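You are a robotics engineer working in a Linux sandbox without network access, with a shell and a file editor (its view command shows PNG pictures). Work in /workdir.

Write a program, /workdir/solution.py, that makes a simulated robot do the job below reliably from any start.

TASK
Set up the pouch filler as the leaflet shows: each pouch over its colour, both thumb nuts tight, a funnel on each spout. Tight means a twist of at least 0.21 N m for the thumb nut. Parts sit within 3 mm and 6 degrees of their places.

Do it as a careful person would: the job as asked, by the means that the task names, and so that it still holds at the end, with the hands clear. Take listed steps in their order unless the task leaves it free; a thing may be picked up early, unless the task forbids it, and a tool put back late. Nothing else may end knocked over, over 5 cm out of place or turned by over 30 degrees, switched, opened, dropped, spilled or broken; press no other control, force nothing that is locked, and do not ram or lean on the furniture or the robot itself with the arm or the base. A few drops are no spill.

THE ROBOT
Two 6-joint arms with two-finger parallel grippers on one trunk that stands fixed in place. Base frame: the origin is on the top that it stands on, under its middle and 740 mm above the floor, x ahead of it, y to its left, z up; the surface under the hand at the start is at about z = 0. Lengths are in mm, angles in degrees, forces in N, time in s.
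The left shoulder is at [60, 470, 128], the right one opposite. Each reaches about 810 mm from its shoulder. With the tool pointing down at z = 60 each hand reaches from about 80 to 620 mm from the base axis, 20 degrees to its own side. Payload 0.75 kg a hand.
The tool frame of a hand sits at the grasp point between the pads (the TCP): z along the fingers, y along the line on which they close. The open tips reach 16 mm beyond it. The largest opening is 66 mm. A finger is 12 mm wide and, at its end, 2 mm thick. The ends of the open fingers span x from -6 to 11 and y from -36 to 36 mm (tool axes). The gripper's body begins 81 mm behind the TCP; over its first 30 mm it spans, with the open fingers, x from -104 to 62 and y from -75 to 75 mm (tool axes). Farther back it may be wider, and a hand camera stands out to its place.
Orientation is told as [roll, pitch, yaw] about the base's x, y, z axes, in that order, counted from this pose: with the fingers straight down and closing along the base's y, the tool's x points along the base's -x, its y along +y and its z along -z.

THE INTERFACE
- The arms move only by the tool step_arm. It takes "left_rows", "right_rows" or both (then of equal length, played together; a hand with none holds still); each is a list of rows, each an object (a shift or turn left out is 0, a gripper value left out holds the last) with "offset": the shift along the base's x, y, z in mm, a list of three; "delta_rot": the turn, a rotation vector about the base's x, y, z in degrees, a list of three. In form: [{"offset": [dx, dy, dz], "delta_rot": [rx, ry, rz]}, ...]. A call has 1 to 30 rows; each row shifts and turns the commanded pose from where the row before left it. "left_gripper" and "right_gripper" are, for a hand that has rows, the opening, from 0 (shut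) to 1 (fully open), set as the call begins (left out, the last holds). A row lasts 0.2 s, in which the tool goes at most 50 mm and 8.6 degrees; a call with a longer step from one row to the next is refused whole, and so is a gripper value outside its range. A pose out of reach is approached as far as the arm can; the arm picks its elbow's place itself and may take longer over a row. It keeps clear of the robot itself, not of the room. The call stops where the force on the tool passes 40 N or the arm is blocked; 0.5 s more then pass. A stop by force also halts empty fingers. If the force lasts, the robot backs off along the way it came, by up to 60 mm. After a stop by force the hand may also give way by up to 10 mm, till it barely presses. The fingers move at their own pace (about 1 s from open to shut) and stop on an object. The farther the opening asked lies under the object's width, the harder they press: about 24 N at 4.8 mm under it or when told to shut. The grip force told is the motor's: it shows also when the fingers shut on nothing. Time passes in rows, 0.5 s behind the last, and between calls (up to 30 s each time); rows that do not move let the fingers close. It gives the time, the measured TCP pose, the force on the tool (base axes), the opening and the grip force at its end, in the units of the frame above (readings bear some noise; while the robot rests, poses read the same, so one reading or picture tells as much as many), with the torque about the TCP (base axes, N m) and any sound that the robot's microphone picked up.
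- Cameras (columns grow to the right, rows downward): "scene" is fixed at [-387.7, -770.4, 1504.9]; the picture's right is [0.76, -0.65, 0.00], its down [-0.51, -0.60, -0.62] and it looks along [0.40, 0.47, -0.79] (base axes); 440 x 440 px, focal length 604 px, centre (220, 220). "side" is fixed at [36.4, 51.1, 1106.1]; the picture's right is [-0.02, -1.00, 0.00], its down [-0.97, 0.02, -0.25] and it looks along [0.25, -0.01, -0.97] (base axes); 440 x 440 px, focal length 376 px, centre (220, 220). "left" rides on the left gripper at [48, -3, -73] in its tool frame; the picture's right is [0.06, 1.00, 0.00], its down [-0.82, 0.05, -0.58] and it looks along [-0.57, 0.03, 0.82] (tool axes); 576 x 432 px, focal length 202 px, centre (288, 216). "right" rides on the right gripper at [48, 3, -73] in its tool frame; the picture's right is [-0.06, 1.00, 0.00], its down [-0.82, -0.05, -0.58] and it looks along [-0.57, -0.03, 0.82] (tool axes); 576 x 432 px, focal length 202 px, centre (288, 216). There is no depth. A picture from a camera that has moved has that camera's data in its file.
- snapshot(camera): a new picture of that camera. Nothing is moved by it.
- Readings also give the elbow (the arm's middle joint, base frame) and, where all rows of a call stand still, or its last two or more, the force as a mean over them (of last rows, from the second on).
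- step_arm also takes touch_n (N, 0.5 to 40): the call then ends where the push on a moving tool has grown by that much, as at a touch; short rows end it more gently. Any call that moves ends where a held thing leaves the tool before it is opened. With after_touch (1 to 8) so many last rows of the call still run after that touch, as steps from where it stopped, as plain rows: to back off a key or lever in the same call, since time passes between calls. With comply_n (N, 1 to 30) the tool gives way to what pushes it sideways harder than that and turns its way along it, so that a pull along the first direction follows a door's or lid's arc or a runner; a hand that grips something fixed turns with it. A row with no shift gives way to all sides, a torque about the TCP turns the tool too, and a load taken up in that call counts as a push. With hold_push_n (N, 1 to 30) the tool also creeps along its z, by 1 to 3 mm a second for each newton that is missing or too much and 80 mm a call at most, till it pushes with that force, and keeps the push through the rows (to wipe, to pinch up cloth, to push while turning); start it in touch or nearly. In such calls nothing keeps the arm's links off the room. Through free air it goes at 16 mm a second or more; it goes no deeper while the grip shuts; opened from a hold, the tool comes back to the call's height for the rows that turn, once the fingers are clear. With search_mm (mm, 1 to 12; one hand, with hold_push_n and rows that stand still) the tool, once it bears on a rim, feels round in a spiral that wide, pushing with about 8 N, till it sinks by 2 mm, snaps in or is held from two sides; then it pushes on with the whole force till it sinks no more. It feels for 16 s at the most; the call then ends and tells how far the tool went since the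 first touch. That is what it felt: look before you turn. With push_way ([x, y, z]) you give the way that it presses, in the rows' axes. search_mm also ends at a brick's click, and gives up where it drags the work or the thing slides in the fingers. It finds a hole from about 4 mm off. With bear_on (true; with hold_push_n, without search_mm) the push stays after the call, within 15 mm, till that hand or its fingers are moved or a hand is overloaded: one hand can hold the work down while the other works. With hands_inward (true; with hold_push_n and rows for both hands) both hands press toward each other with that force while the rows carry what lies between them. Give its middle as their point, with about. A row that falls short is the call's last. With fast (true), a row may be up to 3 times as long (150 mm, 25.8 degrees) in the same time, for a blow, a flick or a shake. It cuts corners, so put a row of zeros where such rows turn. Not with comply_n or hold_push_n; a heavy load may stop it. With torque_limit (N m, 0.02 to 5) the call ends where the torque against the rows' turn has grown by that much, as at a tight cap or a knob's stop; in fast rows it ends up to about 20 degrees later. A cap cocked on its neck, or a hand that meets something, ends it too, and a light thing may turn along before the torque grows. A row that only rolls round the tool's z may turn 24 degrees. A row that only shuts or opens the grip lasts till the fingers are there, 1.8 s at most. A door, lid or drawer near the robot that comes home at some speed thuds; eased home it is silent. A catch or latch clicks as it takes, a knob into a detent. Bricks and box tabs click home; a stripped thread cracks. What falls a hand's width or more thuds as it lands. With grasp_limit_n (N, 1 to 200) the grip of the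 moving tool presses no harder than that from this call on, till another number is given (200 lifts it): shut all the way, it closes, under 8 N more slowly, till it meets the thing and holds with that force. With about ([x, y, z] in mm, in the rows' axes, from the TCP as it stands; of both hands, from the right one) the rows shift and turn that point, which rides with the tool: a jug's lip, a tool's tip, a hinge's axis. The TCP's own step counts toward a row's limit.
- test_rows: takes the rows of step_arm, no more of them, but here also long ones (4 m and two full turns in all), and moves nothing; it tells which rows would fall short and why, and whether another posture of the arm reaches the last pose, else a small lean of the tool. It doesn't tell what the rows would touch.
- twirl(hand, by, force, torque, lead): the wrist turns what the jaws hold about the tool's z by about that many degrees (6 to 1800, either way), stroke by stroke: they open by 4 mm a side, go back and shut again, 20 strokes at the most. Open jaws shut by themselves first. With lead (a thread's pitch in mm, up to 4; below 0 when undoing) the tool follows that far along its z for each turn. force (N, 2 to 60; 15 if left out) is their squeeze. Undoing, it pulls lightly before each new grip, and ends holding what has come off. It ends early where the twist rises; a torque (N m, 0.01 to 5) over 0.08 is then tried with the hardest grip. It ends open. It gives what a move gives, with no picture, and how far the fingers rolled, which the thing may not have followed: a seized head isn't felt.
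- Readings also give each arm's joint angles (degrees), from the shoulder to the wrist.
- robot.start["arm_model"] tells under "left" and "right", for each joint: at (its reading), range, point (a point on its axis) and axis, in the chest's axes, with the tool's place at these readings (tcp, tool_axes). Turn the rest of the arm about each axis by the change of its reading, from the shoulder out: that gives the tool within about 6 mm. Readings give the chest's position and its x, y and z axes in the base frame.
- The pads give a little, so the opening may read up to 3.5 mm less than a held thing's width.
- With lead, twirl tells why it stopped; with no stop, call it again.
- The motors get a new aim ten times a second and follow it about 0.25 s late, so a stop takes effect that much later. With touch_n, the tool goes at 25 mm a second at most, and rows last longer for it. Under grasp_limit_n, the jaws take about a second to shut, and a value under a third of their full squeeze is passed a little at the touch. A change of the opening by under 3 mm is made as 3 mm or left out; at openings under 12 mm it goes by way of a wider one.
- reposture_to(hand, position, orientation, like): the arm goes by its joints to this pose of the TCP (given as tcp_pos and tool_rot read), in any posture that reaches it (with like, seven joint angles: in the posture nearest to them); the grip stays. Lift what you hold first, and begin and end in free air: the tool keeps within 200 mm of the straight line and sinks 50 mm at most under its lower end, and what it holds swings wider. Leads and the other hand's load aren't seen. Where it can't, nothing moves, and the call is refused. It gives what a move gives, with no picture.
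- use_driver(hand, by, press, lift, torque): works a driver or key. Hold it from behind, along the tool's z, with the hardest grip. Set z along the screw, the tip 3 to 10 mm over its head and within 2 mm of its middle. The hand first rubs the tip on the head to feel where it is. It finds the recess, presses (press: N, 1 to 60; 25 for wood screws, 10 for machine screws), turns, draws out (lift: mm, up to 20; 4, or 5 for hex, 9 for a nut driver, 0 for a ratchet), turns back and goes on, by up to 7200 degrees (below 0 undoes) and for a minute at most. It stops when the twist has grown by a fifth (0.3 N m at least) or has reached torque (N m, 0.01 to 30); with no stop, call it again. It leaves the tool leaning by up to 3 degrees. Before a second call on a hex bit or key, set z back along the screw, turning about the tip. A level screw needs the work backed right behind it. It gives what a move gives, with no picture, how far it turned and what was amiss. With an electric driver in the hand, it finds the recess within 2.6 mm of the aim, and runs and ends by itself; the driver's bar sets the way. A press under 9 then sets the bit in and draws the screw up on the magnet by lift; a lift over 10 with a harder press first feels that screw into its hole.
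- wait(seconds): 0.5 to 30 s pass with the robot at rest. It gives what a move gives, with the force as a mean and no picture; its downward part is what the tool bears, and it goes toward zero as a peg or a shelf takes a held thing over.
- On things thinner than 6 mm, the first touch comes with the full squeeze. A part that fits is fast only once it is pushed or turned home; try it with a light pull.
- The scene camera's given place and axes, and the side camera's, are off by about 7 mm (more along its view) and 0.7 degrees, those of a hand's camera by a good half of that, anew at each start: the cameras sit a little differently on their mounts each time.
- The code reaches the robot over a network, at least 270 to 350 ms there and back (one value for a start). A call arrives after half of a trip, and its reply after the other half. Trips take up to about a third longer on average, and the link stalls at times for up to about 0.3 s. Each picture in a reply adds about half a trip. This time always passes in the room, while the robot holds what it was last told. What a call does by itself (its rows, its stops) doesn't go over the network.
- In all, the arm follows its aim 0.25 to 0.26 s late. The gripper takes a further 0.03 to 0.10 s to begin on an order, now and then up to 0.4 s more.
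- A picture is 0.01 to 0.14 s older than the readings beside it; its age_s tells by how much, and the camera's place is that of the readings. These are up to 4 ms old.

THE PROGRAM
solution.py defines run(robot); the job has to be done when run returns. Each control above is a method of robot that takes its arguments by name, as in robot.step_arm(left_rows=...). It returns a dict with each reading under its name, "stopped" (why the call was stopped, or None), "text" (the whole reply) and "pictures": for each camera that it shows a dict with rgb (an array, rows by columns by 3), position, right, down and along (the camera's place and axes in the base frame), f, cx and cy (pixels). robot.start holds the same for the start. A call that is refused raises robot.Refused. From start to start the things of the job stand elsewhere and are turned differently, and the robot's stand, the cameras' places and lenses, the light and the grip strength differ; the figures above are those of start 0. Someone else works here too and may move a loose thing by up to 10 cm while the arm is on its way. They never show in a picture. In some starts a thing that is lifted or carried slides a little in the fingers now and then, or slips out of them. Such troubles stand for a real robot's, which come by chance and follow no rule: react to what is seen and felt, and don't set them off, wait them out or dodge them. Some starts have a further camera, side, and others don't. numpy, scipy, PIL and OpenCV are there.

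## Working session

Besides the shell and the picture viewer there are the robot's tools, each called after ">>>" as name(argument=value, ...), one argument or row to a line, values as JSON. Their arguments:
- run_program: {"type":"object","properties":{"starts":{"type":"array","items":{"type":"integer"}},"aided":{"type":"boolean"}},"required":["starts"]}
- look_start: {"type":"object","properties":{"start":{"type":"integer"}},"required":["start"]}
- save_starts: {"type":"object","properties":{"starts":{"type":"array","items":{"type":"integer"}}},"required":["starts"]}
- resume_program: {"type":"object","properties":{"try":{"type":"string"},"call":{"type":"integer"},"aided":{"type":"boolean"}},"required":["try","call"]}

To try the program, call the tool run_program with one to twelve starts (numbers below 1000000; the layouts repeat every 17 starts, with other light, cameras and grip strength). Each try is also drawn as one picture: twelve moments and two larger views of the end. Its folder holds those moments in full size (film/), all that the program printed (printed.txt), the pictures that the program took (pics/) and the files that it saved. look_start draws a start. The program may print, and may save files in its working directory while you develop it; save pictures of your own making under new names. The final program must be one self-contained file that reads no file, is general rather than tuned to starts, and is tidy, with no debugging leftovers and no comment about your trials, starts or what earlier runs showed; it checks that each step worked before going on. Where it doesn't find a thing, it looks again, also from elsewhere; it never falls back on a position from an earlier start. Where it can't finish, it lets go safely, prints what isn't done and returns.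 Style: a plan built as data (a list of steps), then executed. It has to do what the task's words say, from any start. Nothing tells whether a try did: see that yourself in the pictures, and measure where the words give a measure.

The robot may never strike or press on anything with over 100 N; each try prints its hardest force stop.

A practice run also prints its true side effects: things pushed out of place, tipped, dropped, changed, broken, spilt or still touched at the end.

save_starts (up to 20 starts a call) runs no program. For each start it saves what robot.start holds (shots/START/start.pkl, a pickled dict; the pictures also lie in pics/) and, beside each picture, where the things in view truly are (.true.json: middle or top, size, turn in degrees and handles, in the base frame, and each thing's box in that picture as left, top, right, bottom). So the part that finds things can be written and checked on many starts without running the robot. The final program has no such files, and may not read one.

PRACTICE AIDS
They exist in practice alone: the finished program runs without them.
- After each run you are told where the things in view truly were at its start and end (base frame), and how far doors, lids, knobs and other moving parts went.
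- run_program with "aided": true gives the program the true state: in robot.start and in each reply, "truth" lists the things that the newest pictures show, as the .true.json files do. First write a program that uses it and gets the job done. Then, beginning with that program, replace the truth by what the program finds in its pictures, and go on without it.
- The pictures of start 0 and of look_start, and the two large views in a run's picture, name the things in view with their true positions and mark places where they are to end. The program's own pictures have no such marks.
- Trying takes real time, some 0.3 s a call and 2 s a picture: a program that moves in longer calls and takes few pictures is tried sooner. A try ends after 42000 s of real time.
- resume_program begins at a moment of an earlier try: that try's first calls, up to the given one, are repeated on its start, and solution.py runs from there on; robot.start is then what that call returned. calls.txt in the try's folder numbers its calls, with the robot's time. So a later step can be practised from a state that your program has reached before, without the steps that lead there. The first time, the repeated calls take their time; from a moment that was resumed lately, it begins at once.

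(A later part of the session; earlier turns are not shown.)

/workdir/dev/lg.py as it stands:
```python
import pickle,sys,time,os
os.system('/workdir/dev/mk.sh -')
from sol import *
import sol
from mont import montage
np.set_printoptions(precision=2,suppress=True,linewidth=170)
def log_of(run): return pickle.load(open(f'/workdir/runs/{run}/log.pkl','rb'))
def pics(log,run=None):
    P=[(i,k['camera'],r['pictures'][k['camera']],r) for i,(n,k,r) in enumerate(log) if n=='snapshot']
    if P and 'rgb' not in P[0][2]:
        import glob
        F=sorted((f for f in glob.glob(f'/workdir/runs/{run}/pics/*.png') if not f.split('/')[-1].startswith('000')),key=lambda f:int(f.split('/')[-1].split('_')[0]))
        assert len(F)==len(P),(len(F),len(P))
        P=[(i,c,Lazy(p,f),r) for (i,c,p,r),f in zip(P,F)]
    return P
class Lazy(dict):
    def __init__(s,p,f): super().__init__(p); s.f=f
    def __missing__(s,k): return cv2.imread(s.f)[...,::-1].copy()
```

```bash
cd /workdir; ls; ls dev dev/src; cat dev/mk.sh; wc -l dev/src/*.py
```

```text
dev
pics
runs
shots
solution.py
solution_029_final.py
src_028_backup
start0
tools_list.py
v
dev:
P.json
aims.py
ba1.py
base0.py
br.py
calls.py
ed.py
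err1.py
err2.py
err3.py
exp1.py
exp2.py
exp3.py
exp4.py
exp5.py
exp6.py
exp7.py
exp8.py
fin.py
fing1.py
fit0.py
fr1.py
fr2.py
harness.py
inhand.py
kin0.py
lay.py
lg.py
lint.py
mk.sh
mont.py
o.sh
off.py
pl.py
pr.py
sag.py
shp.py
shp2.py
sol.py
sq.py
sq2.py
src
t1.py
t10.py
t11.py
t12.py
t13.py
t14.py
t15.py
t16.py
t17.py
t18.py
t19.py
t2.py
t20.py
t21.py
t22.py
t23.py
t24.py
t25.py
t26.py
t27.py
t28.py
t29.py
t3.py
t30.py
t31.py
t4.py
t5.py
t6.py
t7.py
t8.py
t9.py
tm.py
tracing.py

dev/src:
a_geometry.py
b_shapes.py
c_vision.py
d_finding.py
e_planning.py
f_motion.py
g_bench.py
h_skills.py
i_run.py
#!/bin/bash
# mk.sh - : only sol.py ; mk.sh final ; mk.sh dbg [run cp] 
cd /workdir/dev
( cat src/*.py tracing.py; echo "RESUME=None"; echo "import pickle as _pk" ) > sol.py
case "$1" in
 final) cat src/*.py | grep -v '#D$' > ../solution.py;;
 dbg) ( cat src/*.py tracing.py; if [ -n "$2" ]; then printf "RESUME='/workdir/runs/$2/cp%03d.pkl'\n" $3; else echo "RESUME=None"; fi; echo "FAULTS=${FAULTS:-None}"; cat harness.py ) > ../solution.py;;
esac
  168 dev/src/a_geometry.py
  172 dev/src/b_shapes.py
  258 dev/src/c_vision.py
  213 dev/src/d_finding.py
  289 dev/src/e_planning.py
  180 dev/src/f_motion.py
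  283 dev/src/g_bench.py
  209 dev/src/h_skills.py
  266 dev/src/i_run.py
 2038 total
```

```bash
cd /workdir/dev; cat src/h_skills.py
```

```text
# --------------------------------------------------------------- picking and placing

TWIST_AIM, TWIST_ENOUGH = 0.3, 0.24


def goal_for(move, target):
    """The tool pose next to the planned one that brings the held thing to the target."""
    return closest(alike(move.thing.shape, target) @ inv(move.thing.pose), move.place)


def approach(bench, move, grasp):
    """Brings the fingers to a pose in the thing's frame, checking on the way that it is still there."""
    arm, thing = move.arm, move.thing
    bench.travel(arm, arm.joints_at(arm.above(thing.pose @ grasp, HOVER)), move.opening)
    bench.handled, place = thing, thing.middle
    for height, within, least in (HOVER, 2.5, least_support(thing)), (27, 2, SOME), (15, 1.2, SOME):
        arm.settle(arm.above(thing.pose @ grasp, height), within, 2)
        view = bench.look(arm, thing, doubt_of(thing))
        if not bench.bears_out(view, [thing], least) or thing.shape.long and bench.has_slid(view, thing):
            bench.miss(thing.name, place)
    arm.reach(arm.above(thing.pose @ grasp, 6))
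    if arm.settle(thing.pose @ grasp, 1.25, 5) > 5:
        raise Trouble("the fingers did not get around the " + thing.name)


def clasp(arm, name):
    """Shuts the fingers; tells whether they have the part where it is to be held."""
    arm.grip(0, grasp_limit_n=PARTS[name].squeeze)
    arm.grip(0)
    return any(-5 < arm.opening - width < 4 for width in PARTS[name].widths)


def pick(bench, move):
    """Takes up the move's thing."""
    arm, thing = move.arm, move.thing
    grasp = inv(thing.pose) @ move.pick
    for _ in range(2):
        approach(bench, move, grasp)
        if clasp(arm, thing.name) and gap(thing.pose @ grasp, arm.tool)[Z] < 3.5:
            break
        print("  missed", arm.opening, gap(thing.pose @ grasp, arm.tool)[:3].round(1))  #D
        let_go(arm)
    else:
        raise Trouble("the fingers missed the " + thing.name)
    print("  gripped", arm.opening, gap(thing.pose @ grasp, arm.tool)[:3].round(1), arm.reading[arm.hand + "_finger_force"])  #D
    thing.pose, thing.bearer = inv(arm.tool) @ thing.pose, arm
    thing.pose = shift(y=-(thing.pose @ grasp @ shift(*PAD))[Y, 3]) @ thing.pose
    arm.held = thing
    arm.rise(15, HOVER)
    bench.look(arm)


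def let_go(arm):
    """Opens the hand and draws it up a little."""
    arm.release()
    arm.grip(arm.opening + 15)
    arm.rise(8, 17, 28)


def put_down(bench, move):
    """Sets the held thing on the table at the move's target."""
    arm, thing = move.arm, move.thing
    bench.travel(arm, arm.joints_at(arm.above(goal_for(move, move.target), 40)))
    bench.look(arm)
    for height in (20, 9, 2):
        arm.reach(arm.above(goal_for(move, move.target), height))
    arm.press(3)
    let_go(arm)
    thing.pose = closest(alike(thing.shape, move.target), thing.pose)
    if not bench.bears_out(bench.look(arm, thing, doubt_of(thing)), [thing]):
        raise Trouble("the %s did not stay where it was set down" % thing.name)
    arm.rise(HOVER - 28)


def nudge(bench, move):
    """Pushes the thing along the table with the shut fingertips, and sees where it has got to."""
    arm, thing = move.arm, move.thing
    grasp, stroke = inv(thing.pose) @ move.pick, gap(move.pick, move.place)[:3]
    approach(bench, move, grasp)
    arm.reach(arm.above(thing.pose @ grasp, stroke[Z]))
    arm.reach(shift(*stroke) @ thing.pose @ grasp)
    arm.rise(8, 22, HOVER)
    thing.pose = move.target
    bench.survey_again()


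def is_caught(arm):
    """Whether the held part stays put when the hand tries to shift it sideways."""
    start = arm.tool
    moved = []
    for step in (4, -4):
        arm.reach(shift(y=step) @ start)
        moved.append(arm.tool[Y, 3])
    arm.relax()
    print(" wiggle %.1f" % (moved[0] - moved[1]), end="")  #D
    return moved[0] - moved[1] < 2


def peck(arm, goal, depth):
    """Tries places around the goal till the held part sinks in; tells whether it did."""
    asides = list(circle(3, 0, sides=7)[np.arange(7) * 3 % 7])
    while gap(goal, arm.tool)[Z] > depth - 2.8:
        if not asides:
            return False
        place = shift(*asides.pop(0)) @ goal
        arm.reach(arm.above(arm.tool, 5))
        arm.settle(arm.above(place, depth + 4), 1, 4)
        arm.reach(arm.above(place, depth - 2))
        arm.reach(arm.above(place, 4))
        print(" peck", gap(goal, arm.tool)[:3].round(1), end="")  #D
    return True


def insert(arm, goal, depth):
    """Lowers the held part into a seat whose mouth is depth above the goal; tells whether it went in.

    A pouch is let down without a push, which would shift it in its wide pocket. A funnel
    pecks for its hole, since feeling round for it would turn the pouch below.
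    """
    name = arm.held.name
    def say(tag):  #D
        print("    " + tag, gap(goal, arm.tool)[:3].round(1), end="")  #D
    arm.settle(arm.above(goal, depth + 5), 1.2 if name in POUCHES else 0.9, 5)
    say("over")  #D
    for height in np.linspace(depth, 4, int(depth / 11) + 2):
        arm.reach(arm.above(goal, height))
        blocked = gap(goal, arm.tool)[Z] > height + 5
        if blocked:
            break
    say("z%.0f" % height)  #D
    if name in POUCHES:
        return not blocked and arm.settle(arm.above(goal, 2), 0.9, 6) < 4
    if name == "funnel" and not peck(arm, goal, depth):
        return False
    arm.press(6)
    bearing = gap(goal, arm.tool)[Z]
    say("press")  #D
    if bearing < (2 if name == "rack" else 3) and (name != "nut" or is_caught(arm)):
        return True
    arm.press(6, search_mm=3 if name == "funnel" else 6)
    height = gap(goal, arm.tool)[Z]
    say("search")  #D
    if name == "nut":
        return (height < 4 or height < bearing - 2.5) and is_caught(arm)
    return height < 7


def seat(bench, move, depth):
    """Sets the held part into its seat on the stand and lets go of it."""
    arm, thing, entry = move.arm, move.thing, PARTS[move.thing.name].entry
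    bench.travel(arm, arm.joints_at(arm.above(goal_for(move, move.target), entry)))
    for _ in range(3):
        for height in (entry, depth + 12):
            arm.settle(arm.above(goal_for(move, move.target), height), 3, 2)
            view = bench.look(arm)
            if not bench.bears_out(view, [bench.stand, *bench.seated]):
                bench.miss("stand", bench.stand.middle)
            if thing.name == "nut" and not bench.bears_out(view, [thing], 0.55):
                raise Trouble("the nut sits askew in the fingers")
        went_in = insert(arm, goal_for(move, move.target), depth)
        print("  end", gap(goal_for(move, move.target), arm.tool).round(1))  #D
        if went_in:
            let_go(arm)
            return
        arm.rise(10, 20)
    raise Trouble("the %s did not go into its seat" % thing.name)


def measure(bench, arm, thing, target):
    """Measures a part that the hand has just left at the target, and draws the hand up."""
    target = thing.pose = closest(alike(thing.shape, target), thing.pose)
    spread = STANDING if thing.name in POUCHES else ON_STUD if thing.name == "nut" else IN_SEAT
    view = bench.look(arm, thing, spread)
    print("  result", gap(target, thing.pose).round(1))  #D
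    if not bench.bears_out(view, [thing]):
        raise Trouble("the %s is not in its seat" % thing.name)
    arm.rise(HOVER - 28)


def snug_up(arm, idle):
    """Turns a nut that has met its seat on in small steps; gives the twist that it then has borne."""
    opening, twists = arm.opening, [0.0]
    while len(twists) < 10:
        arm.roll(2, 2)
        twists.append(arm.twist - idle)
        if np.mean(twists[-2:]) > TWIST_AIM or arm.opening > opening + 0.6:
            break
    print("  twists", np.round(twists, 2), "idle %.2f" % idle, arm.opening - opening)  #D
    return np.convolve(twists, [0.5, 0.5]).max()


def screw_down(arm):
    """Turns the nut between the open fingers stroke by stroke till it is tight."""
    idle = []
    for _ in range(14):
        arm.roll(-45 * int((arm.rolled + 166) / 45), 23)
        if not clasp(arm, "nut"):
            raise Trouble("the fingers missed the nut")
        if not arm.roll(min(142 - arm.rolled, 270), 9, torque_limit=0.15):
            idle.append(arm.twist)
        elif snug_up(arm, np.clip(np.median(idle or [0.04]), 0, 0.12)) > TWIST_ENOUGH:
            print("  strokes", len(idle))  #D
            arm.relax()
            return
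        arm.relax()
        arm.grip(PARTS["nut"].opening)
    raise Trouble("the nut did not get tight")
```

```bash
cd /workdir/dev; cat src/i_run.py
```

```text
# ------------------------------------------------------------------------- the plan

class Seat:
    """The step that seats a part at a pose on the stand; the seat's mouth is depth above it."""

    def __init__(self, name, at, depth):
        self.name, self.at, self.depth = name, at, depth
        self.words = "seating the %s at %+.0f mm along the stand" % (name, at[X, 3])
        self.thing, self.tries = None, 0

    def done(self, bench):
        return self.thing in bench.seated

    def advance(self, bench, plan):
        if self.accept(bench):
            return
        if not bench.loose(self.name):
            raise Trouble("no loose %s was found" % self.name)
        move = next(filter(None, possible_moves(bench, plan, self)), None)
        if not move:
            raise Trouble("no way to take the %s was found" % self.name)
        print({"seat": "STEP"}.get(move.purpose, move.purpose.upper()), move.thing.name, move.arm.hand, "%.1f" % move.cost, move.pick[:2, 3].round(), move.place[:2, 3].round(), "lean %.0f>%.0f" % (180 - tilt_of(move.pick), 180 - tilt_of(move.place)), "tilt %.0f>%.0f" % (tilt_of(move.thing.pose), tilt_of(move.target)))  #D
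        if move.purpose == "nudge":
            nudge(bench, move)
        elif move.purpose == "relay":
            pick(bench, move)
            put_down(bench, move)
        else:
            pick(bench, move)
            seat(bench, move, self.depth)
            self.tries += 1
            measure(bench, move.arm, move.thing, move.target)
            if not self.accept(bench) and (self.name not in POUCHES or self.tries > 3):
                raise Trouble("the %s sits off its place" % self.name)

    def accept(self, bench):
        """Notes a part that sits in the seat.

        A pouch stands free there; the seat locates the others. A rack that is out of level
        has one end on the seat's rim.
        """
        target, free = bench.stand.pose @ self.at, self.name in POUCHES
        limits = np.array([2, 3.2]) * min(0.87 + 0.13 * self.tries, 1.4) if free else (3, 4.5)
        for thing in bench.loose(self.name):
            if sits_at(thing, target, *limits) and (self.name != "rack" or tilt_of(thing.pose) < 0.85):
                if not free:
                    thing.pose = closest(alike(thing.shape, target), thing.pose)
                self.thing = thing
                bench.note_seated(thing)
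        return self.done(bench)


class Tighten:
    """The step that screws the nut of an earlier step down to a pose on the stand."""

    name = None

    def __init__(self, seating, at):
        self.seating, self.at, self.thing = seating, at, None
        self.words = "tightening the nut at %+.0f mm along the stand" % at[X, 3]

    def done(self, bench):
        return self.thing in bench.seated

    def advance(self, bench, plan):
        nut, target = self.seating.thing, bench.stand.pose @ self.at
        move = bench.planner.move(bench.arms, nut, nut.pose)
        if not move:
            raise Trouble("no way to the nut was found")
        print("TIGHTEN", move.arm.hand)  #D
        approach(bench, move, inv(nut.pose) @ shift(z=target[Z, 3] + 1 - nut.pose[Z, 3]) @ move.pick)
        screw_down(move.arm)
        let_go(move.arm)
        measure(bench, move.arm, nut, target)
        if sits_at(nut, target, 3, 6, 2.8):
            self.thing, nut.pose = nut, closest(alike(NUT, target), nut.pose)
        bench.note_seated(nut)


class Inspect:
    """The step that checks from all sides that the seated parts are still in their places."""

    name, words = None, "checking the finished filler"

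    def __init__(self):
        self.checked = None

    def done(self, bench):
        return self.checked == set(bench.seated)

    def advance(self, bench, plan):
        seated = set(bench.seated)
        bench.review(bench.views_of(bench.stand.pose))
        if seated != set(bench.seated):
            raise Trouble("a part has left its seat")
        self.checked = seated


def slot_colours(views, stand):
    """Reads the strips on the stand's side: which pouch belongs over each slot."""
    greenness = np.zeros(len(SLOTS_X))
    for view, side in itertools.product(views, (-1, 1)):
        points = carry(stand.pose, np.array([[(x + dx, 65.5 * side, 7) for dx in (-15, 0, 15)] for x in SLOTS_X]))
        pixels, depth = view.project(points)
        facing = side * (view.camera[:3, 3] - stand.pose[:3, 3]) @ stand.pose[:3, 1] > 100
        shown = facing & (depth > 20) & (pixels > 0).all(-1) & (pixels < view.size).all(-1)
        greenness += (shown * (view.share("kale", pixels) - view.share("carrot", pixels))).sum(1)
    print("greenness", greenness)  #D
    return ["kale" if rank < 2 else "carrot" for rank in np.argsort(np.argsort(-greenness))]


def make_plan(colours):
    """The leaflet's steps, in its order."""
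    bridge_top = POST_SHOULDER + BRIDGE_THICK
    plan = [Seat("rack", shift(z=8), 6)]
    plan += [Seat(colour, shift(x, 0, 12) @ spin(Z, 90), 36) for colour in POUCHES
             for x, marked in zip(SLOTS_X[::-1], colours[::-1]) if marked == colour]
    plan.append(Seat("bridge", shift(z=POST_SHOULDER), POST_TOP - POST_SHOULDER))
    for x in (POST_X, -POST_X):
        plan.append(Seat("nut", shift(x, 0, POST_TOP - 4.6), 4.6))
        plan.append(Tighten(plan[-1], shift(x, 0, bridge_top)))
    plan += [Seat("funnel", shift(x, 0, bridge_top - 9.5), 11) for x in SLOTS_X]
    return plan + [Inspect()]


def best_move(bench, later, things, target):
    """The next move that gets one of the things to the target, directly or by way of a spot, or None.

    later is the planner for the scene in which the part is to be seated.
    """
    direct = cheapest(later.move(bench.arms, thing, target) for thing in things)
    if direct and direct.cost < 5:
        return direct
    relay = cheapest(bench.planner.relay(bench.arms, thing, later.without(thing), target) for thing in things)
    return relay if relay and (not direct or relay.cost < direct.cost - 1.5) else direct


def early_move(bench, plan):
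    """Thinks the plan through; gives a move for a part that the earlier ones would shut in."""
    later, spoken_for = bench.planner, []
    for step in plan:
        things = [thing for thing in bench.loose(step.name) if thing not in spoken_for]
        if step.done(bench) or not things:
            continue
        target = bench.stand.pose @ step.at
        if step.name in ("bridge", "nut"):
            move = best_move(bench, later, things, target)
            if move and move.purpose == "relay":
                return move
        else:
            move = cheapest(later.move(bench.arms, thing, target) for thing in things)
        thing = move.thing if move else things[0]
        spoken_for.append(thing)
        later = Planner(bench.room, later.without(thing).things + [Thing(thing.name, thing.shape, target)])
    return None


def strays(bench):
    """The parts that are on the stand but not seated, from the top down."""
    things = [thing for name in PARTS for thing in bench.loose(name)
              if (abs(carry(inv(bench.stand.pose), thing.middle[None])[0, :2]) < (175, 72)).all()]
    return sorted(things, key=lambda thing: -carry(thing.pose, thing.shape.corners)[:, Z].max())


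def clearing_move(bench, thing):
    """A move that takes away a loose part which keeps the hands from the thing, or None."""
    planner, arms = bench.planner, bench.arms
    elbow_room = Thing("room", Shape(("pale", lathe((120, 0), (120, 100)))), shift(*thing.middle[:2]))
    for other in [other for name in PARTS for other in bench.loose(name) if other is not thing]:
        rest = planner.without(other)
        if rest.can_take(arms, thing) or rest.nudge(arms, thing):
            move = planner.relay(arms, other, Planner(bench.room, rest.things + [elbow_room]))
            if move:
                return move
    return None


def possible_moves(bench, plan, step):
    """Moves toward seating the step's part, the most direct kind first; None where a kind has none."""
    planner, arms = bench.planner, bench.arms
    things, target = bench.loose(step.name), bench.stand.pose @ step.at
    for stray in strays(bench):
        if stray in things:
            yield best_move(bench, planner, [stray], target)
        yield planner.relay(arms, stray, planner.without(stray))
    if step is plan[0]:
        yield early_move(bench, plan)
    yield best_move(bench, planner, things, target)
    yield cheapest(planner.relay(arms, thing, planner.without(thing)) for thing in things)
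    for _ in range(3):
        yield cheapest(planner.nudge(arms, thing) for thing in things)
    for thing in things:
        yield clearing_move(bench, thing)


def free_hand(bench):
    """Takes the working hand up out of whatever it was doing, and sets its load on the table."""
    arm = bench.busy
    if not arm:
        return
    if arm.held and not arm.bears(arm.held.name):
        bench.forget(arm.held)
        arm.release()
    if not arm.held:
        arm.relax()
        arm.grip(arm.opening + 15)
    arm.rise(8, 22, HOVER)
    if arm.held:
        put_down(bench, bench.planner.set_aside(arm, bench.planner))


def execute(bench, plan):
    """Works through the plan; after trouble it looks the table over again and takes the step up afresh."""
    rounds, troubles, shaken = Counter(), Counter(), False
    while True:
        step = next((step for step in plan if not step.done(bench)), None)
        if not shaken: checkpoint(bench, plan)  #D
        rounds[step] += 1
        if step is None or rounds[step] > 40 or max(troubles.values(), default=0) > 6:
            return
        try:
            if shaken:
                free_hand(bench)
                bench.survey_again()
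                shaken = False
            else:
                step.advance(bench, plan)
        except Trouble as trouble:
            print("Trouble in %s: %s" % (step.words, trouble))
            troubles[step, str(trouble)] += 1
            shaken = True


def clear_hands(bench):
    """Leaves the hands empty and away from the work."""
    for _ in range(3):
        try:
            free_hand(bench)
            bench.park()
            break
        except Trouble as trouble:
            print("Trouble in clearing the hands:", trouble)


def read_job(bench):
    """Surveys the table and makes the plan for the colours that the stand is marked with."""
    views = bench.first_survey()
    trace_scene(bench)  #D
    return make_plan(slot_colours(views, bench.stand))


def run(robot):
    bench = Bench(robot)
    if RESUME: return execute(*restore(bench))  #D
    try:
        plan = read_job(bench)
    except Trouble as trouble:
        print("Not done: the whole job, since", trouble)
        return
    execute(bench, plan)
    clear_hands(bench)
    for step in plan:
        if not step.done(bench):
            print("Not done:", step.words)
```

```bash
cd /workdir/dev; cat src/g_bench.py src/f_motion.py
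```

```text
# ------------------------------------------------------- keeping track of the things

FLAT = np.array([20, 20, 0.05, 0.02, 0.02, 10])
IN_HAND = np.array([3, 0.7, 3, 1.5, 6, 8])
STANDING = np.array([6, 6, 0.6, 0.02, 0.02, 5])
LYING = np.array([6, 6, 1.5, 5, 5, 5])
UPSET = np.array([6, 6, 5, 7, 7, 7])
IN_SEAT = np.array([0.8, 0.8, 3, 3, 3, 0.5])
ON_STUD = np.array([0.5, 0.5, 3, 1, 1, 12])
SOME = 0.42
LOCAL = np.array([2, 2, 2, 0.3, 0.3, 0.3])
KINDS = {"stand": (STAND, 1), "holder": (HOLDER, 1),
         **{name: (part.shape, part.count) for name, part in PARTS.items()}}


def doubt_of(thing):
    """How far a thing that has been seen may be off."""
    return STANDING if tilt_of(thing.pose) < 1 else LYING


def least_support(thing):
    """What the pictures have to bear out; a long thing keeps half its outline when it slides along."""
    return 0.63 if thing.shape.long else SOME


def alike(shape, pose):
    """The poses in which the shape looks, and works, as in this one."""
    return pose @ turns(shape.period if shape.period > 45 else 1)


def closest(poses, pose):
    return poses[(poses[:, :3, :3] * pose[:3, :3]).sum((1, 2)).argmax()]


def sits_at(thing, target, sideways, turned, high=4.0):
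    """Whether the thing is this near the target and not above it; a nut may have gone on down."""
    miss = gap(closest(alike(thing.shape, target), thing.pose), thing.pose)
    height = carry(inv(target) @ thing.pose, thing.shape.feet)[:, Z].max()
    return norm(miss[:2]) < sideways and norm(miss[3:]) < turned and -10 < height < high


class Bench:
    """Both arms, and where the things are. seated holds the poses of parts relative to the stand."""

    def __init__(self, robot):
        self.robot = robot
        self.arms = [Arm(robot, hand) for hand in ("left", "right")]
        self.scene, self.seated, self.lost, self.alarms = [], {}, [], []
        self.room = self.stand = self.busy = self.handled = None
        self.tours = 0

    @property
    def things(self):
        """The scene without the leaflets."""
        return [thing for thing in self.scene if thing.name in KINDS]

    @property
    def planner(self):
        return Planner(self.room, self.scene)

    def loose(self, name):
        return [thing for thing in self.scene if thing.name == name and thing not in self.seated]

    def travel(self, arm, joints, opening=None):
        """Takes the arm to these joint readings, around what stands in the way."""
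        if self.busy not in (None, arm):
            self.park()
        self.busy = arm
        way = [joints]
        if self.room:
            hand = hand_balls(max(arm.opening, opening or 0), arm.held)
            way = self.planner.route(arm, arm.joints, joints, hand)
            if way is None:
                raise NoWay("no free way was found for the %s arm" % arm.hand)
        for waypoint in way:
            if waypoint is way[-1] or abs(waypoint - arm.joints).max() > 1:
                arm.go(waypoint, 25 if arm.held else 40, opening=opening)

    def park(self):
        if self.busy:
            self.travel(self.busy, station(self.busy, PARK))
        self.busy = None

    def tour(self):
        """Pictures of the whole table from both hands; each tour takes them from other places."""
        views = []
        for arm in self.arms:
            pictures, arm.slip = [], np.zeros(6)
            for numbers in SURVEY:
                joints = station(arm, numbers + RANDOM.uniform(-1, 1, 6) * (25, 25, 0, 20, 0, 0))
                if not self.tours or leeway(joints).min() < 0:
                    joints = station(arm, numbers)
                with suppress(NoWay):
                    self.travel(arm, joints, 66)
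                    pictures.append(arm.picture())
            if arm.tone is None:
                arm.tone = table_tone(pictures)
            views += [View(arm, picture, arm.opening) for picture in pictures]
        self.tours += 1
        return views

    def views_of(self, pose):
        """Pictures of one place from all sides."""
        views = []
        for arm in self.arms[::-1]:
            for joints in self.planner.viewpoints(arm, *pose[:2, 3]):
                with suppress(NoWay):
                    self.travel(arm, joints, 66)
                    arm.slip = np.zeros(6)
                    views.append(self.look(arm))
        return views

    def first_survey(self):
        """Tours the table till everything that the job needs has been found; gives the pictures."""
        for arm in self.arms:
            arm.forget_aim()
            arm.go(station(arm, PARK), opening=66)
        views = []
        for _ in range(4):
            views += self.tour()
            if self.calibrate(views):
                self.interpret(views)
            else:
                views, self.scene, self.room = [], [], None
            if not any(self.lacking(name) for name in ("stand", *PARTS)):
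                break
        self.note_stand()
        return views

    def calibrate(self, views):
        """Finds the arms' errors from where the bridge seems to lie in each picture; tells whether they fit."""
        for arm in self.arms:
            arm.error = np.zeros(15)
        for view in views:
            view.locate(np.zeros(6))
        seeming = {view: pose for view in views for pose in guesses([view], BRIDGE, True, 1, 0.3)}
        if not seeming:
            return False
        poses = np.array(list(seeming.values()))
        apart = norm(poses[:, None, :2, 3] - poses[:, :2, 3], axis=-1)
        central = apart.sum(1).argmin()
        bridge = Thing("bridge", BRIDGE, poses[central])
        self.scene = [bridge]
        showing = [view for view, distance in zip(seeming, apart[central]) if distance < 260]
        for view in showing:
            correction = closest(alike(BRIDGE, bridge.pose), seeming[view]) @ inv(seeming[view])
            view.locate(gap(view.tool, correction @ view.tool))
        adjust(showing, self.scene, {bridge: FLAT}, (14, 14, 10), arms=self.arms)
        adjust(views, self.scene, {bridge: FLAT}, (14, 10, 6, 4), arms=self.arms)
        return all(support([view for view in views if view.arm is arm], self.scene, bridge)[0] > 0.7
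                   and norm(arm.error[6:9]) < 14 for arm in self.arms)

    def interpret(self, views):
        """Finds the room and the things in the first pictures, and refines the arms' errors by them."""
        self.room = Room(views)
        self.scene += self.room.leaflets
        for names, reaches in (("stand", "rack", "holder"), (5, 3, 2)), (PARTS, (3, 2, 2)):
            for name in names:
                self.complete(views, name)
            spreads = {thing: FLAT if thing.shape.long else spread_of(thing) for thing in self.things}
            adjust(views, self.scene, spreads, reaches, arms=self.arms)
        self.room.note_clutter(views, self.scene)

    def lacking(self, name):
        return KINDS[name][1] - sum(thing.name == name for thing in self.scene)

    def likely_poses(self, views, name, most, least=0.4, where=True):
        """Where on the table a further thing of this kind may be."""
        shape = KINDS[name][0]
        taken = footprint([thing for thing in self.scene if thing.shape.colour == shape.colour], 0)
        return guesses(views, shape, self.room.within(15) & ~taken & where, most, least)

    def complete(self, views, name, poses=()):
        """Looks for the things of this kind that the scene lacks, on the table and near the poses."""
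        count = self.lacking(name)
        if count:
            poses = [*self.likely_poses(views, name, count + 3), *poses]
            self.scene += find(views, self.scene, name, KINDS[name][0], count, poses)

    def survey_again(self):
        """Looks the whole table over, to learn what has moved; the part last handled is sought afresh."""
        views = self.tour()
        if self.handled in self.scene and self.handled not in self.seated:
            self.forget(self.handled)
        if self.stand in self.scene and refit(views, self.scene, self.stand, FLAT)[0] < 0.6:
            self.forget(self.stand)
        self.complete(views, "stand", [self.stand.pose])
        self.note_stand()
        self.review(views)
        self.complete(views, "holder")
        for name in filter(self.lacking, PARTS):
            self.search(views, name)
        self.room.note_clutter(views, self.scene)
        trace_scene(self)  #D

    def search(self, views, name):
        """Looks from close by for lost parts: where they were last seen, then where their colour shows."""
        origins = [thing.pose for thing in self.lost if thing.name == name][::-1][:self.lacking(name)]
        for origin in origins + [None]:
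            if self.lacking(name):
                if origin is None:
                    where = self.room.lasting > (-4 if self.tours % 3 else -np.inf)
                    origin = self.likely_poses(views, name, 1, -1, where)[0]
                views = views + self.views_of(origin)
                self.complete(views, name, [origin, *tumbles(views, self.scene, PARTS[name].shape, origin)])

    def review(self, views):
        """Follows the things that have shifted, and forgets those that are gone."""
        for thing in [thing for thing in self.things if thing is not self.stand]:
            before = thing.pose
            if thing not in self.seated:
                refit(views, self.scene, thing, doubt_of(thing), tries=1)
            elif follow(views, self.scene, thing, UPSET, 0.5, 0.2):
                self.note_seated(thing)
                if not sits_at(thing, before, 3.5, 6):
                    del self.seated[thing]
            share, size = support(views, self.scene, thing)
            trace_survey(thing, share, size)  #D
            if share < (0.2 if thing in self.seated else least_support(thing)) and size > 10:
                self.forget(thing)

    def note_stand(self):
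        """Lets the stand's x axis point to the robot's left, and the seated parts follow it."""
        if self.lacking("stand"):
            raise Trouble("the stand was not found")
        self.stand, = self.loose("stand")
        if self.stand.pose[1, 0] < 0:
            self.stand.pose = self.stand.pose @ spin(Z, 180)
        for thing, pose in self.seated.items():
            thing.pose = self.stand.pose @ pose

    def note_seated(self, thing):
        self.seated[thing] = inv(self.stand.pose) @ thing.pose

    def forget(self, thing):
        self.lost.append(thing)
        self.scene.remove(thing)
        self.seated.pop(thing, None)

    def look(self, arm, thing=None, spread=None):
        """Takes a picture and fits the hand's pose to it, with its load or with the given thing."""
        view = View(arm, arm.picture(), arm.opening)
        view.spread = LOCAL
        view.locate(arm.slip)
        if arm.held:
            self.check_hold(view, arm.held)
        fixed = [other for other in self.things if other is not thing and not other.bearer]
        spreads, guess = {thing: spread} if thing else {}, thing and thing.pose
        adjust([view], self.scene, spreads, (6, 4, 2.5, 2), fixed)
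        if thing and support([view], self.scene, thing)[0] < 0.7:
            thing.pose = guess
            refit([view], self.scene, thing, spread, tries=8)
            follow([view], self.scene, thing, UPSET, 0.5, 0.2)
        arm.joints, arm.slip = view.joints, view.error
        trace(self, view, thing, arm.held)  #D
        return view

    def bears_out(self, view, things, least=SOME):
        """Whether the picture has nothing against these things' poses."""
        shares, sizes = np.transpose([support([view], self.scene, thing, 2.5) for thing in things])
        return shares @ sizes >= least * sizes.sum() - 2.5

    def miss(self, name, place):
        """Raises Trouble over a thing that isn't seen at its place, unless that twice proved a false alarm."""
        if sum(other == name and norm(spot - place) < 10 for other, spot in self.alarms) < 2:
            self.alarms.append((name, place))
            raise Trouble("the %s is no longer where it was seen" % name)

    def has_slid(self, view, thing):
        """Whether a long thing fits better farther along; its sides alone don't tell."""
        others = [other for other in self.scene if other is not thing]
        fits = {x: support([view], others, Thing(thing.name, thing.shape, thing.pose @ shift(x)), 2.5)
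                for x in range(-111, 112, 3)}
        return any(share > 0.85 and share * size > np.prod(fits[0]) + 4.5 for share, size in fits.values())

    def check_hold(self, view, thing):
        """Follows a thing that has slid in the fingers; a held pouch's outline is too vague for that."""
        if not view.arm.bears(thing.name):
            raise Trouble("the %s has left the fingers" % thing.name)
        if thing.name not in POUCHES:
            follow([view], self.scene, thing, IN_HAND, 0.8, 0.12)


# --------------------------------------------------------------------------- moving

class Trouble(Exception):
    """A step did not go as planned and has to be taken up afresh."""


class NoWay(Trouble):
    """An arm found no free way to a pose, and has stayed where it was."""


class Arm(Chain):
    """Moves one arm.

    aim is the pose that it was last told, in terms of its readings; the soft joints rest
    SAG away from it, give or take half their PLAY. slip is what the newest picture showed
    the tool to be off from where the readings put it.
    """

    SAG = np.array([0, -0.8, -0.55, 0, 0, 0])
    PLAY = np.array([0.3, 1.2, 0.4, 0.25, 0.3, 0.25])

    def __init__(self, robot, hand):
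        self.robot, self.hand = robot, hand
        self.aim = read_tool(robot.start, hand)
        super().__init__(1 if hand == "left" else -1,
                         inv(self.aim) @ read_camera(robot.start["pictures"][hand]))
        self.heading, self.slip = np.zeros(6), np.zeros(6)
        self.tone = self.held = None
        self.note(robot.start)

    def note(self, reading):
        self.reading, self.opening = reading, reading[self.hand + "_gripper_width"]
        self.joints = self.solve(read_tool(reading, self.hand))

    @property
    def tool(self):
        return nudged(self.true_tool(self.joints), self.slip)

    def joints_at(self, goal):
        joints = self.joints_for(nudged(goal, -self.slip))
        if np.isnan(joints).any():
            raise Trouble("a pose is out of reach")
        return joints

    def call(self, control, **arguments):
        try:
            self.note(control(**arguments))
        except self.robot.Refused as refusal:
            raise Trouble(str(refusal)) from None

    def play(self, poses, opening=None, **options):
        """Plays the poses as rows; tells whether a torque_limit ended them."""
        if opening is not None:
            options[self.hand + "_gripper"] = float(np.clip(opening / 66, 0, 1))
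        for first in range(0, len(poses), 30):
            part = [self.aim, *poses[first:first + 30]]
            steps = [gap(a, b).tolist() for a, b in zip(part, part[1:])]
            rows = [{"offset": step[:3], "delta_rot": step[3:]} for step in steps]
            self.call(self.robot.step_arm, **{self.hand + "_rows": rows}, **options)
            self.aim = part[-1]
            why = self.reading["stopped"]
            if why:
                self.forget_aim()
                if "torque_limit" in options and "torque" in why:
                    return True
                raise Trouble(why)
        return False

    def steer(self, waypoints, pace, rest=1, **options):
        """Moves the aim through joint waypoints at up to pace mm a row, easing in and out."""
        path = np.array([self.solve(self.aim), *waypoints])
        if np.isnan(path).any():
            raise Trouble("a pose is out of reach")
        fine = np.concatenate([np.linspace(a, b, 25) for a, b in zip(path, path[1:])])
        tools = self.frames(fine)[-1]
        turned = Rotation.from_matrix(tools[1:, :3, :3] @ tools[:-1, :3, :3].transpose(0, 2, 1)).magnitude()
        rows = np.maximum(norm(np.diff(tools[:, :3, 3], axis=0), axis=1) / pace, np.degrees(turned) / 7)
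        done = np.r_[0, np.cumsum(rows + 1e-9)]
        count = int(done[-1]) + 1
        marks = np.cumsum([0.4] + [1] * count + [0.4]) if count > 1 else np.ones(1)
        joints = np.array([np.interp(marks / marks[-1] * done[-1], done, q) for q in fine.T]).T
        last = path[-1] - path[-2]
        self.heading = np.where(abs(last) > 0.02, np.sign(last), self.heading)
        poses = list(self.frames(joints)[-1])
        self.play(poses + poses[-1:] * rest, **options)

    def go(self, joints, pace=40.0, **options):
        """A free move to these joint readings."""
        self.steer([joints + self.SAG + self.PLAY / 2 * np.sign(joints - self.joints)], pace, **options)

    def reach(self, goal, share=1.0):
        """A short move to a true tool pose, or a share of it, that makes up for the joints' lag and play."""
        change = (self.joints_at(goal) - self.joints) * share
        change[abs(change) < 0.1 * self.PLAY] = 0
        change += self.PLAY / 2 * (np.sign(change) - self.heading) * (change != 0)
        self.steer([self.solve(self.aim) + change], 10)

    def settle(self, goal, within, tries):
        """Reaches for the goal till the pads, or the held thing's foot, are close or blocked; gives the miss."""
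        points = carry(self.held.pose, self.held.shape.feet) if self.held else PAD[None]
        for attempt in range(tries):
            self.reach(goal, 0.7 if attempt else 1)
            misses = carry(self.tool, points) - carry(goal, points)
            miss = norm(misses * (1, 1, 0.5 if self.held else 1), axis=1).max()
            if miss < within * (1 + attempt / 4) or norm(self.reading[self.hand + "_force"]) > 20:
                break
        return miss

    def relax(self):
        """Sets the aim where the arm presses on nothing."""
        self.steer([self.joints + self.SAG], 10)
        self.heading = np.zeros(6)

    def rise(self, *heights):
        """Draws the tool straight up by way of these heights, as far as the arm reaches."""
        for goal in [self.above(self.tool, height) for height in heights]:
            if leeway(self.joints_for(goal)).min() > -8:
                self.reach(goal)

    def press(self, force, **options):
        """Lowers the tool till it bears with this force, then takes the force off."""
        self.call(self.robot.step_arm, **{self.hand + "_rows": [{"offset": [0, 0, 0]}] * 8},
                  hold_push_n=force, push_way=[0, 0, -1], **options)
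        self.forget_aim()

    def roll(self, degrees, pace, **options):
        """Turns the last joint alone; above 0 is the way that a screw goes in."""
        angles = np.linspace(0, degrees, int(np.ceil(abs(degrees) / pace)) + 1)[1:]
        return self.play(list(self.aim @ spin(Z, angles)), **options)

    @property
    def rolled(self):
        return self.joints[5] * self.signs[5]

    @property
    def twist(self):
        """The torque with which the hand turns a screw in, in N m."""
        return -read_tool(self.reading, self.hand)[:3, 2] @ self.reading[self.hand + "_wrist_torque"]

    def grip(self, opening, **options):
        self.play([self.aim] * 3, opening, **options)

    def release(self):
        """Notes that what the hand held stays where it is now."""
        if self.held:
            self.held.pose, self.held.bearer, self.held = self.tool @ self.held.pose, None, None

    def bears(self, name):
        """Whether this part still keeps the shut fingers apart."""
        return self.opening > 0.3 * min(PARTS[name].widths)

    def forget_aim(self):
        """Sets the aim anew after a stop or a control that moves it by itself."""
        self.aim = self.frames(self.joints + self.SAG)[-1]
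        turn = Rotation.from_matrix((self.aim @ inv(FINGERS_DOWN))[:3, :3]).as_euler("xyz", degrees=True)
        self.call(self.robot.reposture_to, hand=self.hand, position=self.aim[:3, 3].tolist(),
                  orientation=turn.tolist(), like=self.reading[self.hand + "_joint angles"])
        self.heading = np.zeros(6)

    def picture(self):
        return self.robot.snapshot(camera=self.hand)["pictures"][self.hand]


def hand_pose(x, y, z, yaw=0.0, tilt=0.0, bearing=0.0):
    """Fingers down, turned by yaw, then tilted so that they point toward the bearing."""
    return shift(x, y, z) @ spin(Z, bearing) @ spin(Y, -tilt) @ spin(Z, yaw - bearing) @ FINGERS_DOWN


PARK = (330, 400, 300, 0, 0, 0)
SURVEY = [(330, 300, 300, -20, 0, 0), (330, 140, 260, 0, 0, 0), (410, 200, 300, 0, 25, 0),
          (400, 380, 300, 60, 15, 40), (360, 370, 320, 95, 0, 0), (330, 200, 230, 60, 20, 10),
          (190, 160, 300, 0, 0, 0), (340, 60, 240, -45, 35, -70), (260, 110, 280, -90, 0, 0),
          (220, 190, 280, -185, 0, 0), (400, 150, 260, -150, 15, -120), (390, 330, 300, -90, 0, 0)]


def station(arm, numbers):
    """The joint readings for a pose that is given for the left arm, mirrored for the right."""
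    return arm.solve(hand_pose(*np.multiply(numbers, (1, arm.side, 1, arm.side, 1, arm.side))))
```

```bash
cd /workdir/dev; ls ../runs | tail -30; cat o.sh calls.py; cat t29.py
```

```text
028_start92
028_start93
028_start95
028_start96
028_start97
028_start98
029_start104
029_start105
029_start106
029_start107
029_start108
029_start109
029_start110
029_start111
029_start112
029_start113
029_start114
029_start115
031_start116
031_start117
031_start118
031_start119
031_start120
031_start121
031_start122
031_start123
031_start128
031_start132
031_start145
031_start162
#!/bin/bash
# o.sh RUN from to : part of out.txt
awk -v a=$2 -v b=$3 '{n=0; if(match($0,/^ [0-9]+ /)) n=$1; if(match($0,/^cp [0-9]+/)) n=$2; if(n) c=n; if(c>=a && c<=b) print}' /workdir/runs/$1/out.txt | sed 's/  */ /g; s/\[ /[/g; s/ \]/]/g' | cut -c1-${4:-200}
from lg import *
L=log_of(sys.argv[1]); a,b=int(sys.argv[2]),int(sys.argv[3])
for i,(n,k,r) in list(enumerate(L))[a:b]:
    if isinstance(r,str): print(i,n,'REFUSED',r); continue
    h=k.get('hand') or ('left' if 'left_rows' in k else 'right')
    if n=='snapshot': print(i,'snap'); continue
    rows=k.get(h+'_rows',[]); tot=np.sum([x['offset'] for x in rows],0) if rows else ''
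    ex={a:b for a,b in r.items() if not a.startswith(('left','right','chest','text','truth','pictures','time')) and b is not None}
    print(i,n[:4],h[0],len(rows),tot,{a:(round(b,2) if isinstance(b,float) else b) for a,b in k.items() if 'rows' not in a and a not in('hand','like','position','orientation') and b is not None} or '','t%.0f'%r['time'],r[h+'_tcp_pos'],r[h+'_force'],'w',r[h+'_gripper_width'],r[h+'_finger_force'],ex or '')
    if len(sys.argv)>4: print('    ',r['text'][:int(sys.argv[4])].replace('\n',' | '))
from lg import *
import glob
# history of seated pouches (truth relative to stand)
for run in sys.argv[1:]:
    L=log_of(run); st=None; H={}
    for i,(n,k,r) in enumerate(L):
        T=r.get('truth') if isinstance(r,dict) else None
        if not T: continue
        for t in T:
            if 'stand' in t['name']: st=t
        for t in T:
            if 'pouch' in t['name'] and 'rack' not in t['name'] and abs(t['centre'][2]-72)<2 and st:
                S=shift(*st['centre'][:2],0)@spin(Z,st['yaw']%180); p=carry(inv(S),np.array([t['centre']]))[0]; s=int(np.argmin(abs(SLOTS_X-p[0])))
                v=(int(round(p[0]-SLOTS_X[s])),int(round(p[1])),int((t['yaw']-st['yaw']+180)%180-90))
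                h=H.setdefault(s,[])
                if not h or abs(np.subtract(h[-1][1],v)).max()>=2: h.append((i,v))
    print(run)
    for s in sorted(H): print('  ',s,' '.join('%d:%s'%(i,str(v).replace(' ','')) for i,v in H[s]))
```

```bash
cd /workdir/dev; python3 t29.py 031_start116 031_start121 031_start145; echo; ./o.sh 031_start116 690 790 220; echo; ./o.sh 031_start145 590 680 220
```

```text
031_start116
   0 260:(-132,-133,-60) 481:(-52,238,-61) 542:(0,-1,3) 872:(2,-1,3) 987:(0,-4,4) 988:(2,-3,4) 1000:(0,-3,4) 1001:(2,-4,4) 1002:(0,-3,5) 1007:(2,-3,5) 1013:(0,-3,5) 1014:(2,-3,5) 1024:(0,-3,5)
   1 499:(0,0,0)
   2 459:(0,1,1) 616:(0,-1,0) 872:(2,-1,1)
   3 281:(0,0,1) 282:(-2,0,0) 285:(0,-2,1) 308:(2,-2,6) 327:(0,4,5) 369:(0,3,2) 388:(2,3,1) 616:(2,0,0) 846:(2,2,1) 1145:(2,0,1)
031_start121
   0 268:(17,249,-60) 348:(-142,-75,3) 390:(-231,-31,52) 406:(1,2,-1) 424:(-1,3,-2) 442:(-4,1,-1) 443:(-3,-2,-2) 447:(0,-1,-3) 464:(0,1,-2) 483:(-1,1,1) 484:(-3,1,1) 486:(1,2,1) 504:(-1,3,0) 522:(-4,1,-3) 527:(0,3,-3) 839:(-1,1,-3) 841:(0,-1,-3)
   1 366:(-1,0,0)
   2 323:(0,-2,4) 326:(-2,-2,3)
   3 285:(2,-1,-1)
031_start145
   0 215:(-277,-98,7) 263:(-193,-86,28) 322:(-1,-1,0) 432:(-1,1,0) 634:(0,-1,0) 709:(-2,-1,0) 788:(0,0,0)
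   1 284:(0,-2,0) 825:(0,0,0)
   2 239:(-1,-3,0) 243:(1,-2,3)
   3 161:(1,-1,4) 194:(0,0,0)

 699 measure stand s0.82/50 e[0. 0. -0.9] y-0.4 t0.0/0 nut s0.73/27 e[-0.7 -0.8 0.4] y0.0 t0.3/0 slip [-1.5 -1.2 -0.7 0.1 -0.2 0.1]
 result [-0.1 -0.7 0.6 0.3 -0.1 -10.5]
cp 700 RELAY nut right 3.2 [407. -206.] [441. -239.] lean 5>5 tilt 0>0
 705 approach nut s0.63/25 e[-0.3 0.8 -0.1] y0.0 t0.0/0 slip [-0.1 -0.1 -1.1 0. 0. 0.]
 708 approach nut s0.50/26 e[0.5 0.6 0.2] y0.0 t0.0/0 slip [0.8 0. -0.4 0.1 0.2 0.]
 follow nut 0.48>0.71 [2.6 4.9 10.1 -4.2 -5.1 1.7]
 711 approach nut s0.73/26 e[2.3 6.3 10.6] y0.0 t6.6/0 slip [0.9 0. -0.5 0.1 0.2 -0.1]
 missed 0.0 [-0.5 0. -0.1]
 726 approach nut s0.74/26 e[1.4 6.1 11.4] y0.0 t4.4/0 slip [0.7 -1.1 -1.2 -0.1 -0. -0.3]
 729 approach nut s0.73/27 e[1.4 6.3 12.4] y0.0 t5.4/0 slip [1. -0.1 0.1 -0. 0. 0.]
 732 approach nut s0.76/28 e[1.9 6.7 13.6] y0.0 t9.0/0 slip [0.9 -0. 0.2 -0. -0. -0.1]
 missed 0.0 [-1.5 -0.1 -1.5]
Trouble in seating the nut at -150 mm along the stand: the fingers missed the nut
scene sta[353 12] hol[453 298] fun[582 297] fun[500 121] fun[444 459] fun[497 -47] nut[409 -203] gauge [5.8 2.5]

 593 seat stand s0.73/58 e[0. 0. -0.8] y0.5 t0.0/0 nut s0.88/16 e[1.6 0.5 1.7] y0.0 t5.4/6 slip [0.8 -0.6 0.1 0.2 0.2 -0.1]
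 595 seat stand s0.65/53 e[0. 0. -0.8] y0.5 t0.0/0 nut s0.94/16 e[1.4 0. 2.5] y0.0 t2.8/3 slip [0.8 -1.2 -0. 0.4 0.2 -0.1]
 over [-0.7 0.2 8.] z4 [-0.9 0.2 5.2] press [-0.4 -0.7 1.8] wiggle 0.2 end [-0.4 -0.8 1.7 1.1 -0.2 -0.2]
 610 measure stand s0.65/55 e[0. 0. -0.8] y0.5 t0.0/0 nut s0.93/27 e[2.2 0.2 1.9] y0.0 t0.2/0 slip [0.7 -1.1 0.1 0.4 0.1 -0.2]
 result [-0.4 0.1 1.8 0.2 -0. -0.1]
cp 611 TIGHTEN right
 614 approach nut s0.89/26 e[2.3 0.1 1.2] y0.0 t0.0/0 slip [0.9 -0.9 -0.1 0.3 0.2 -0.1]
 616 approach nut s0.90/27 e[2.1 0.3 1.8] y0.0 t0.0/0 slip [0.6 -0.9 -0.1 0.3 0.1 -0.2]
 618 approach nut s0.97/28 e[2.2 0.8 1.8] y0.0 t0.0/0 slip [0.6 -0.5 -0. 0.2 0.3 -0.]
Trouble in tightening the nut at -150 mm along the stand: the fingers missed the nut
 follow kale 0.40>0.45 kept
 survey kale [351. 159. 72.] 0.40/80
 survey nut [352. -21. 146.] 0.59/215
scene sta[351 129] hol[440 401] fun[568 398] fun[400 567] fun[102 283] fun[546 528] gauge [-2.5 5.2]
```

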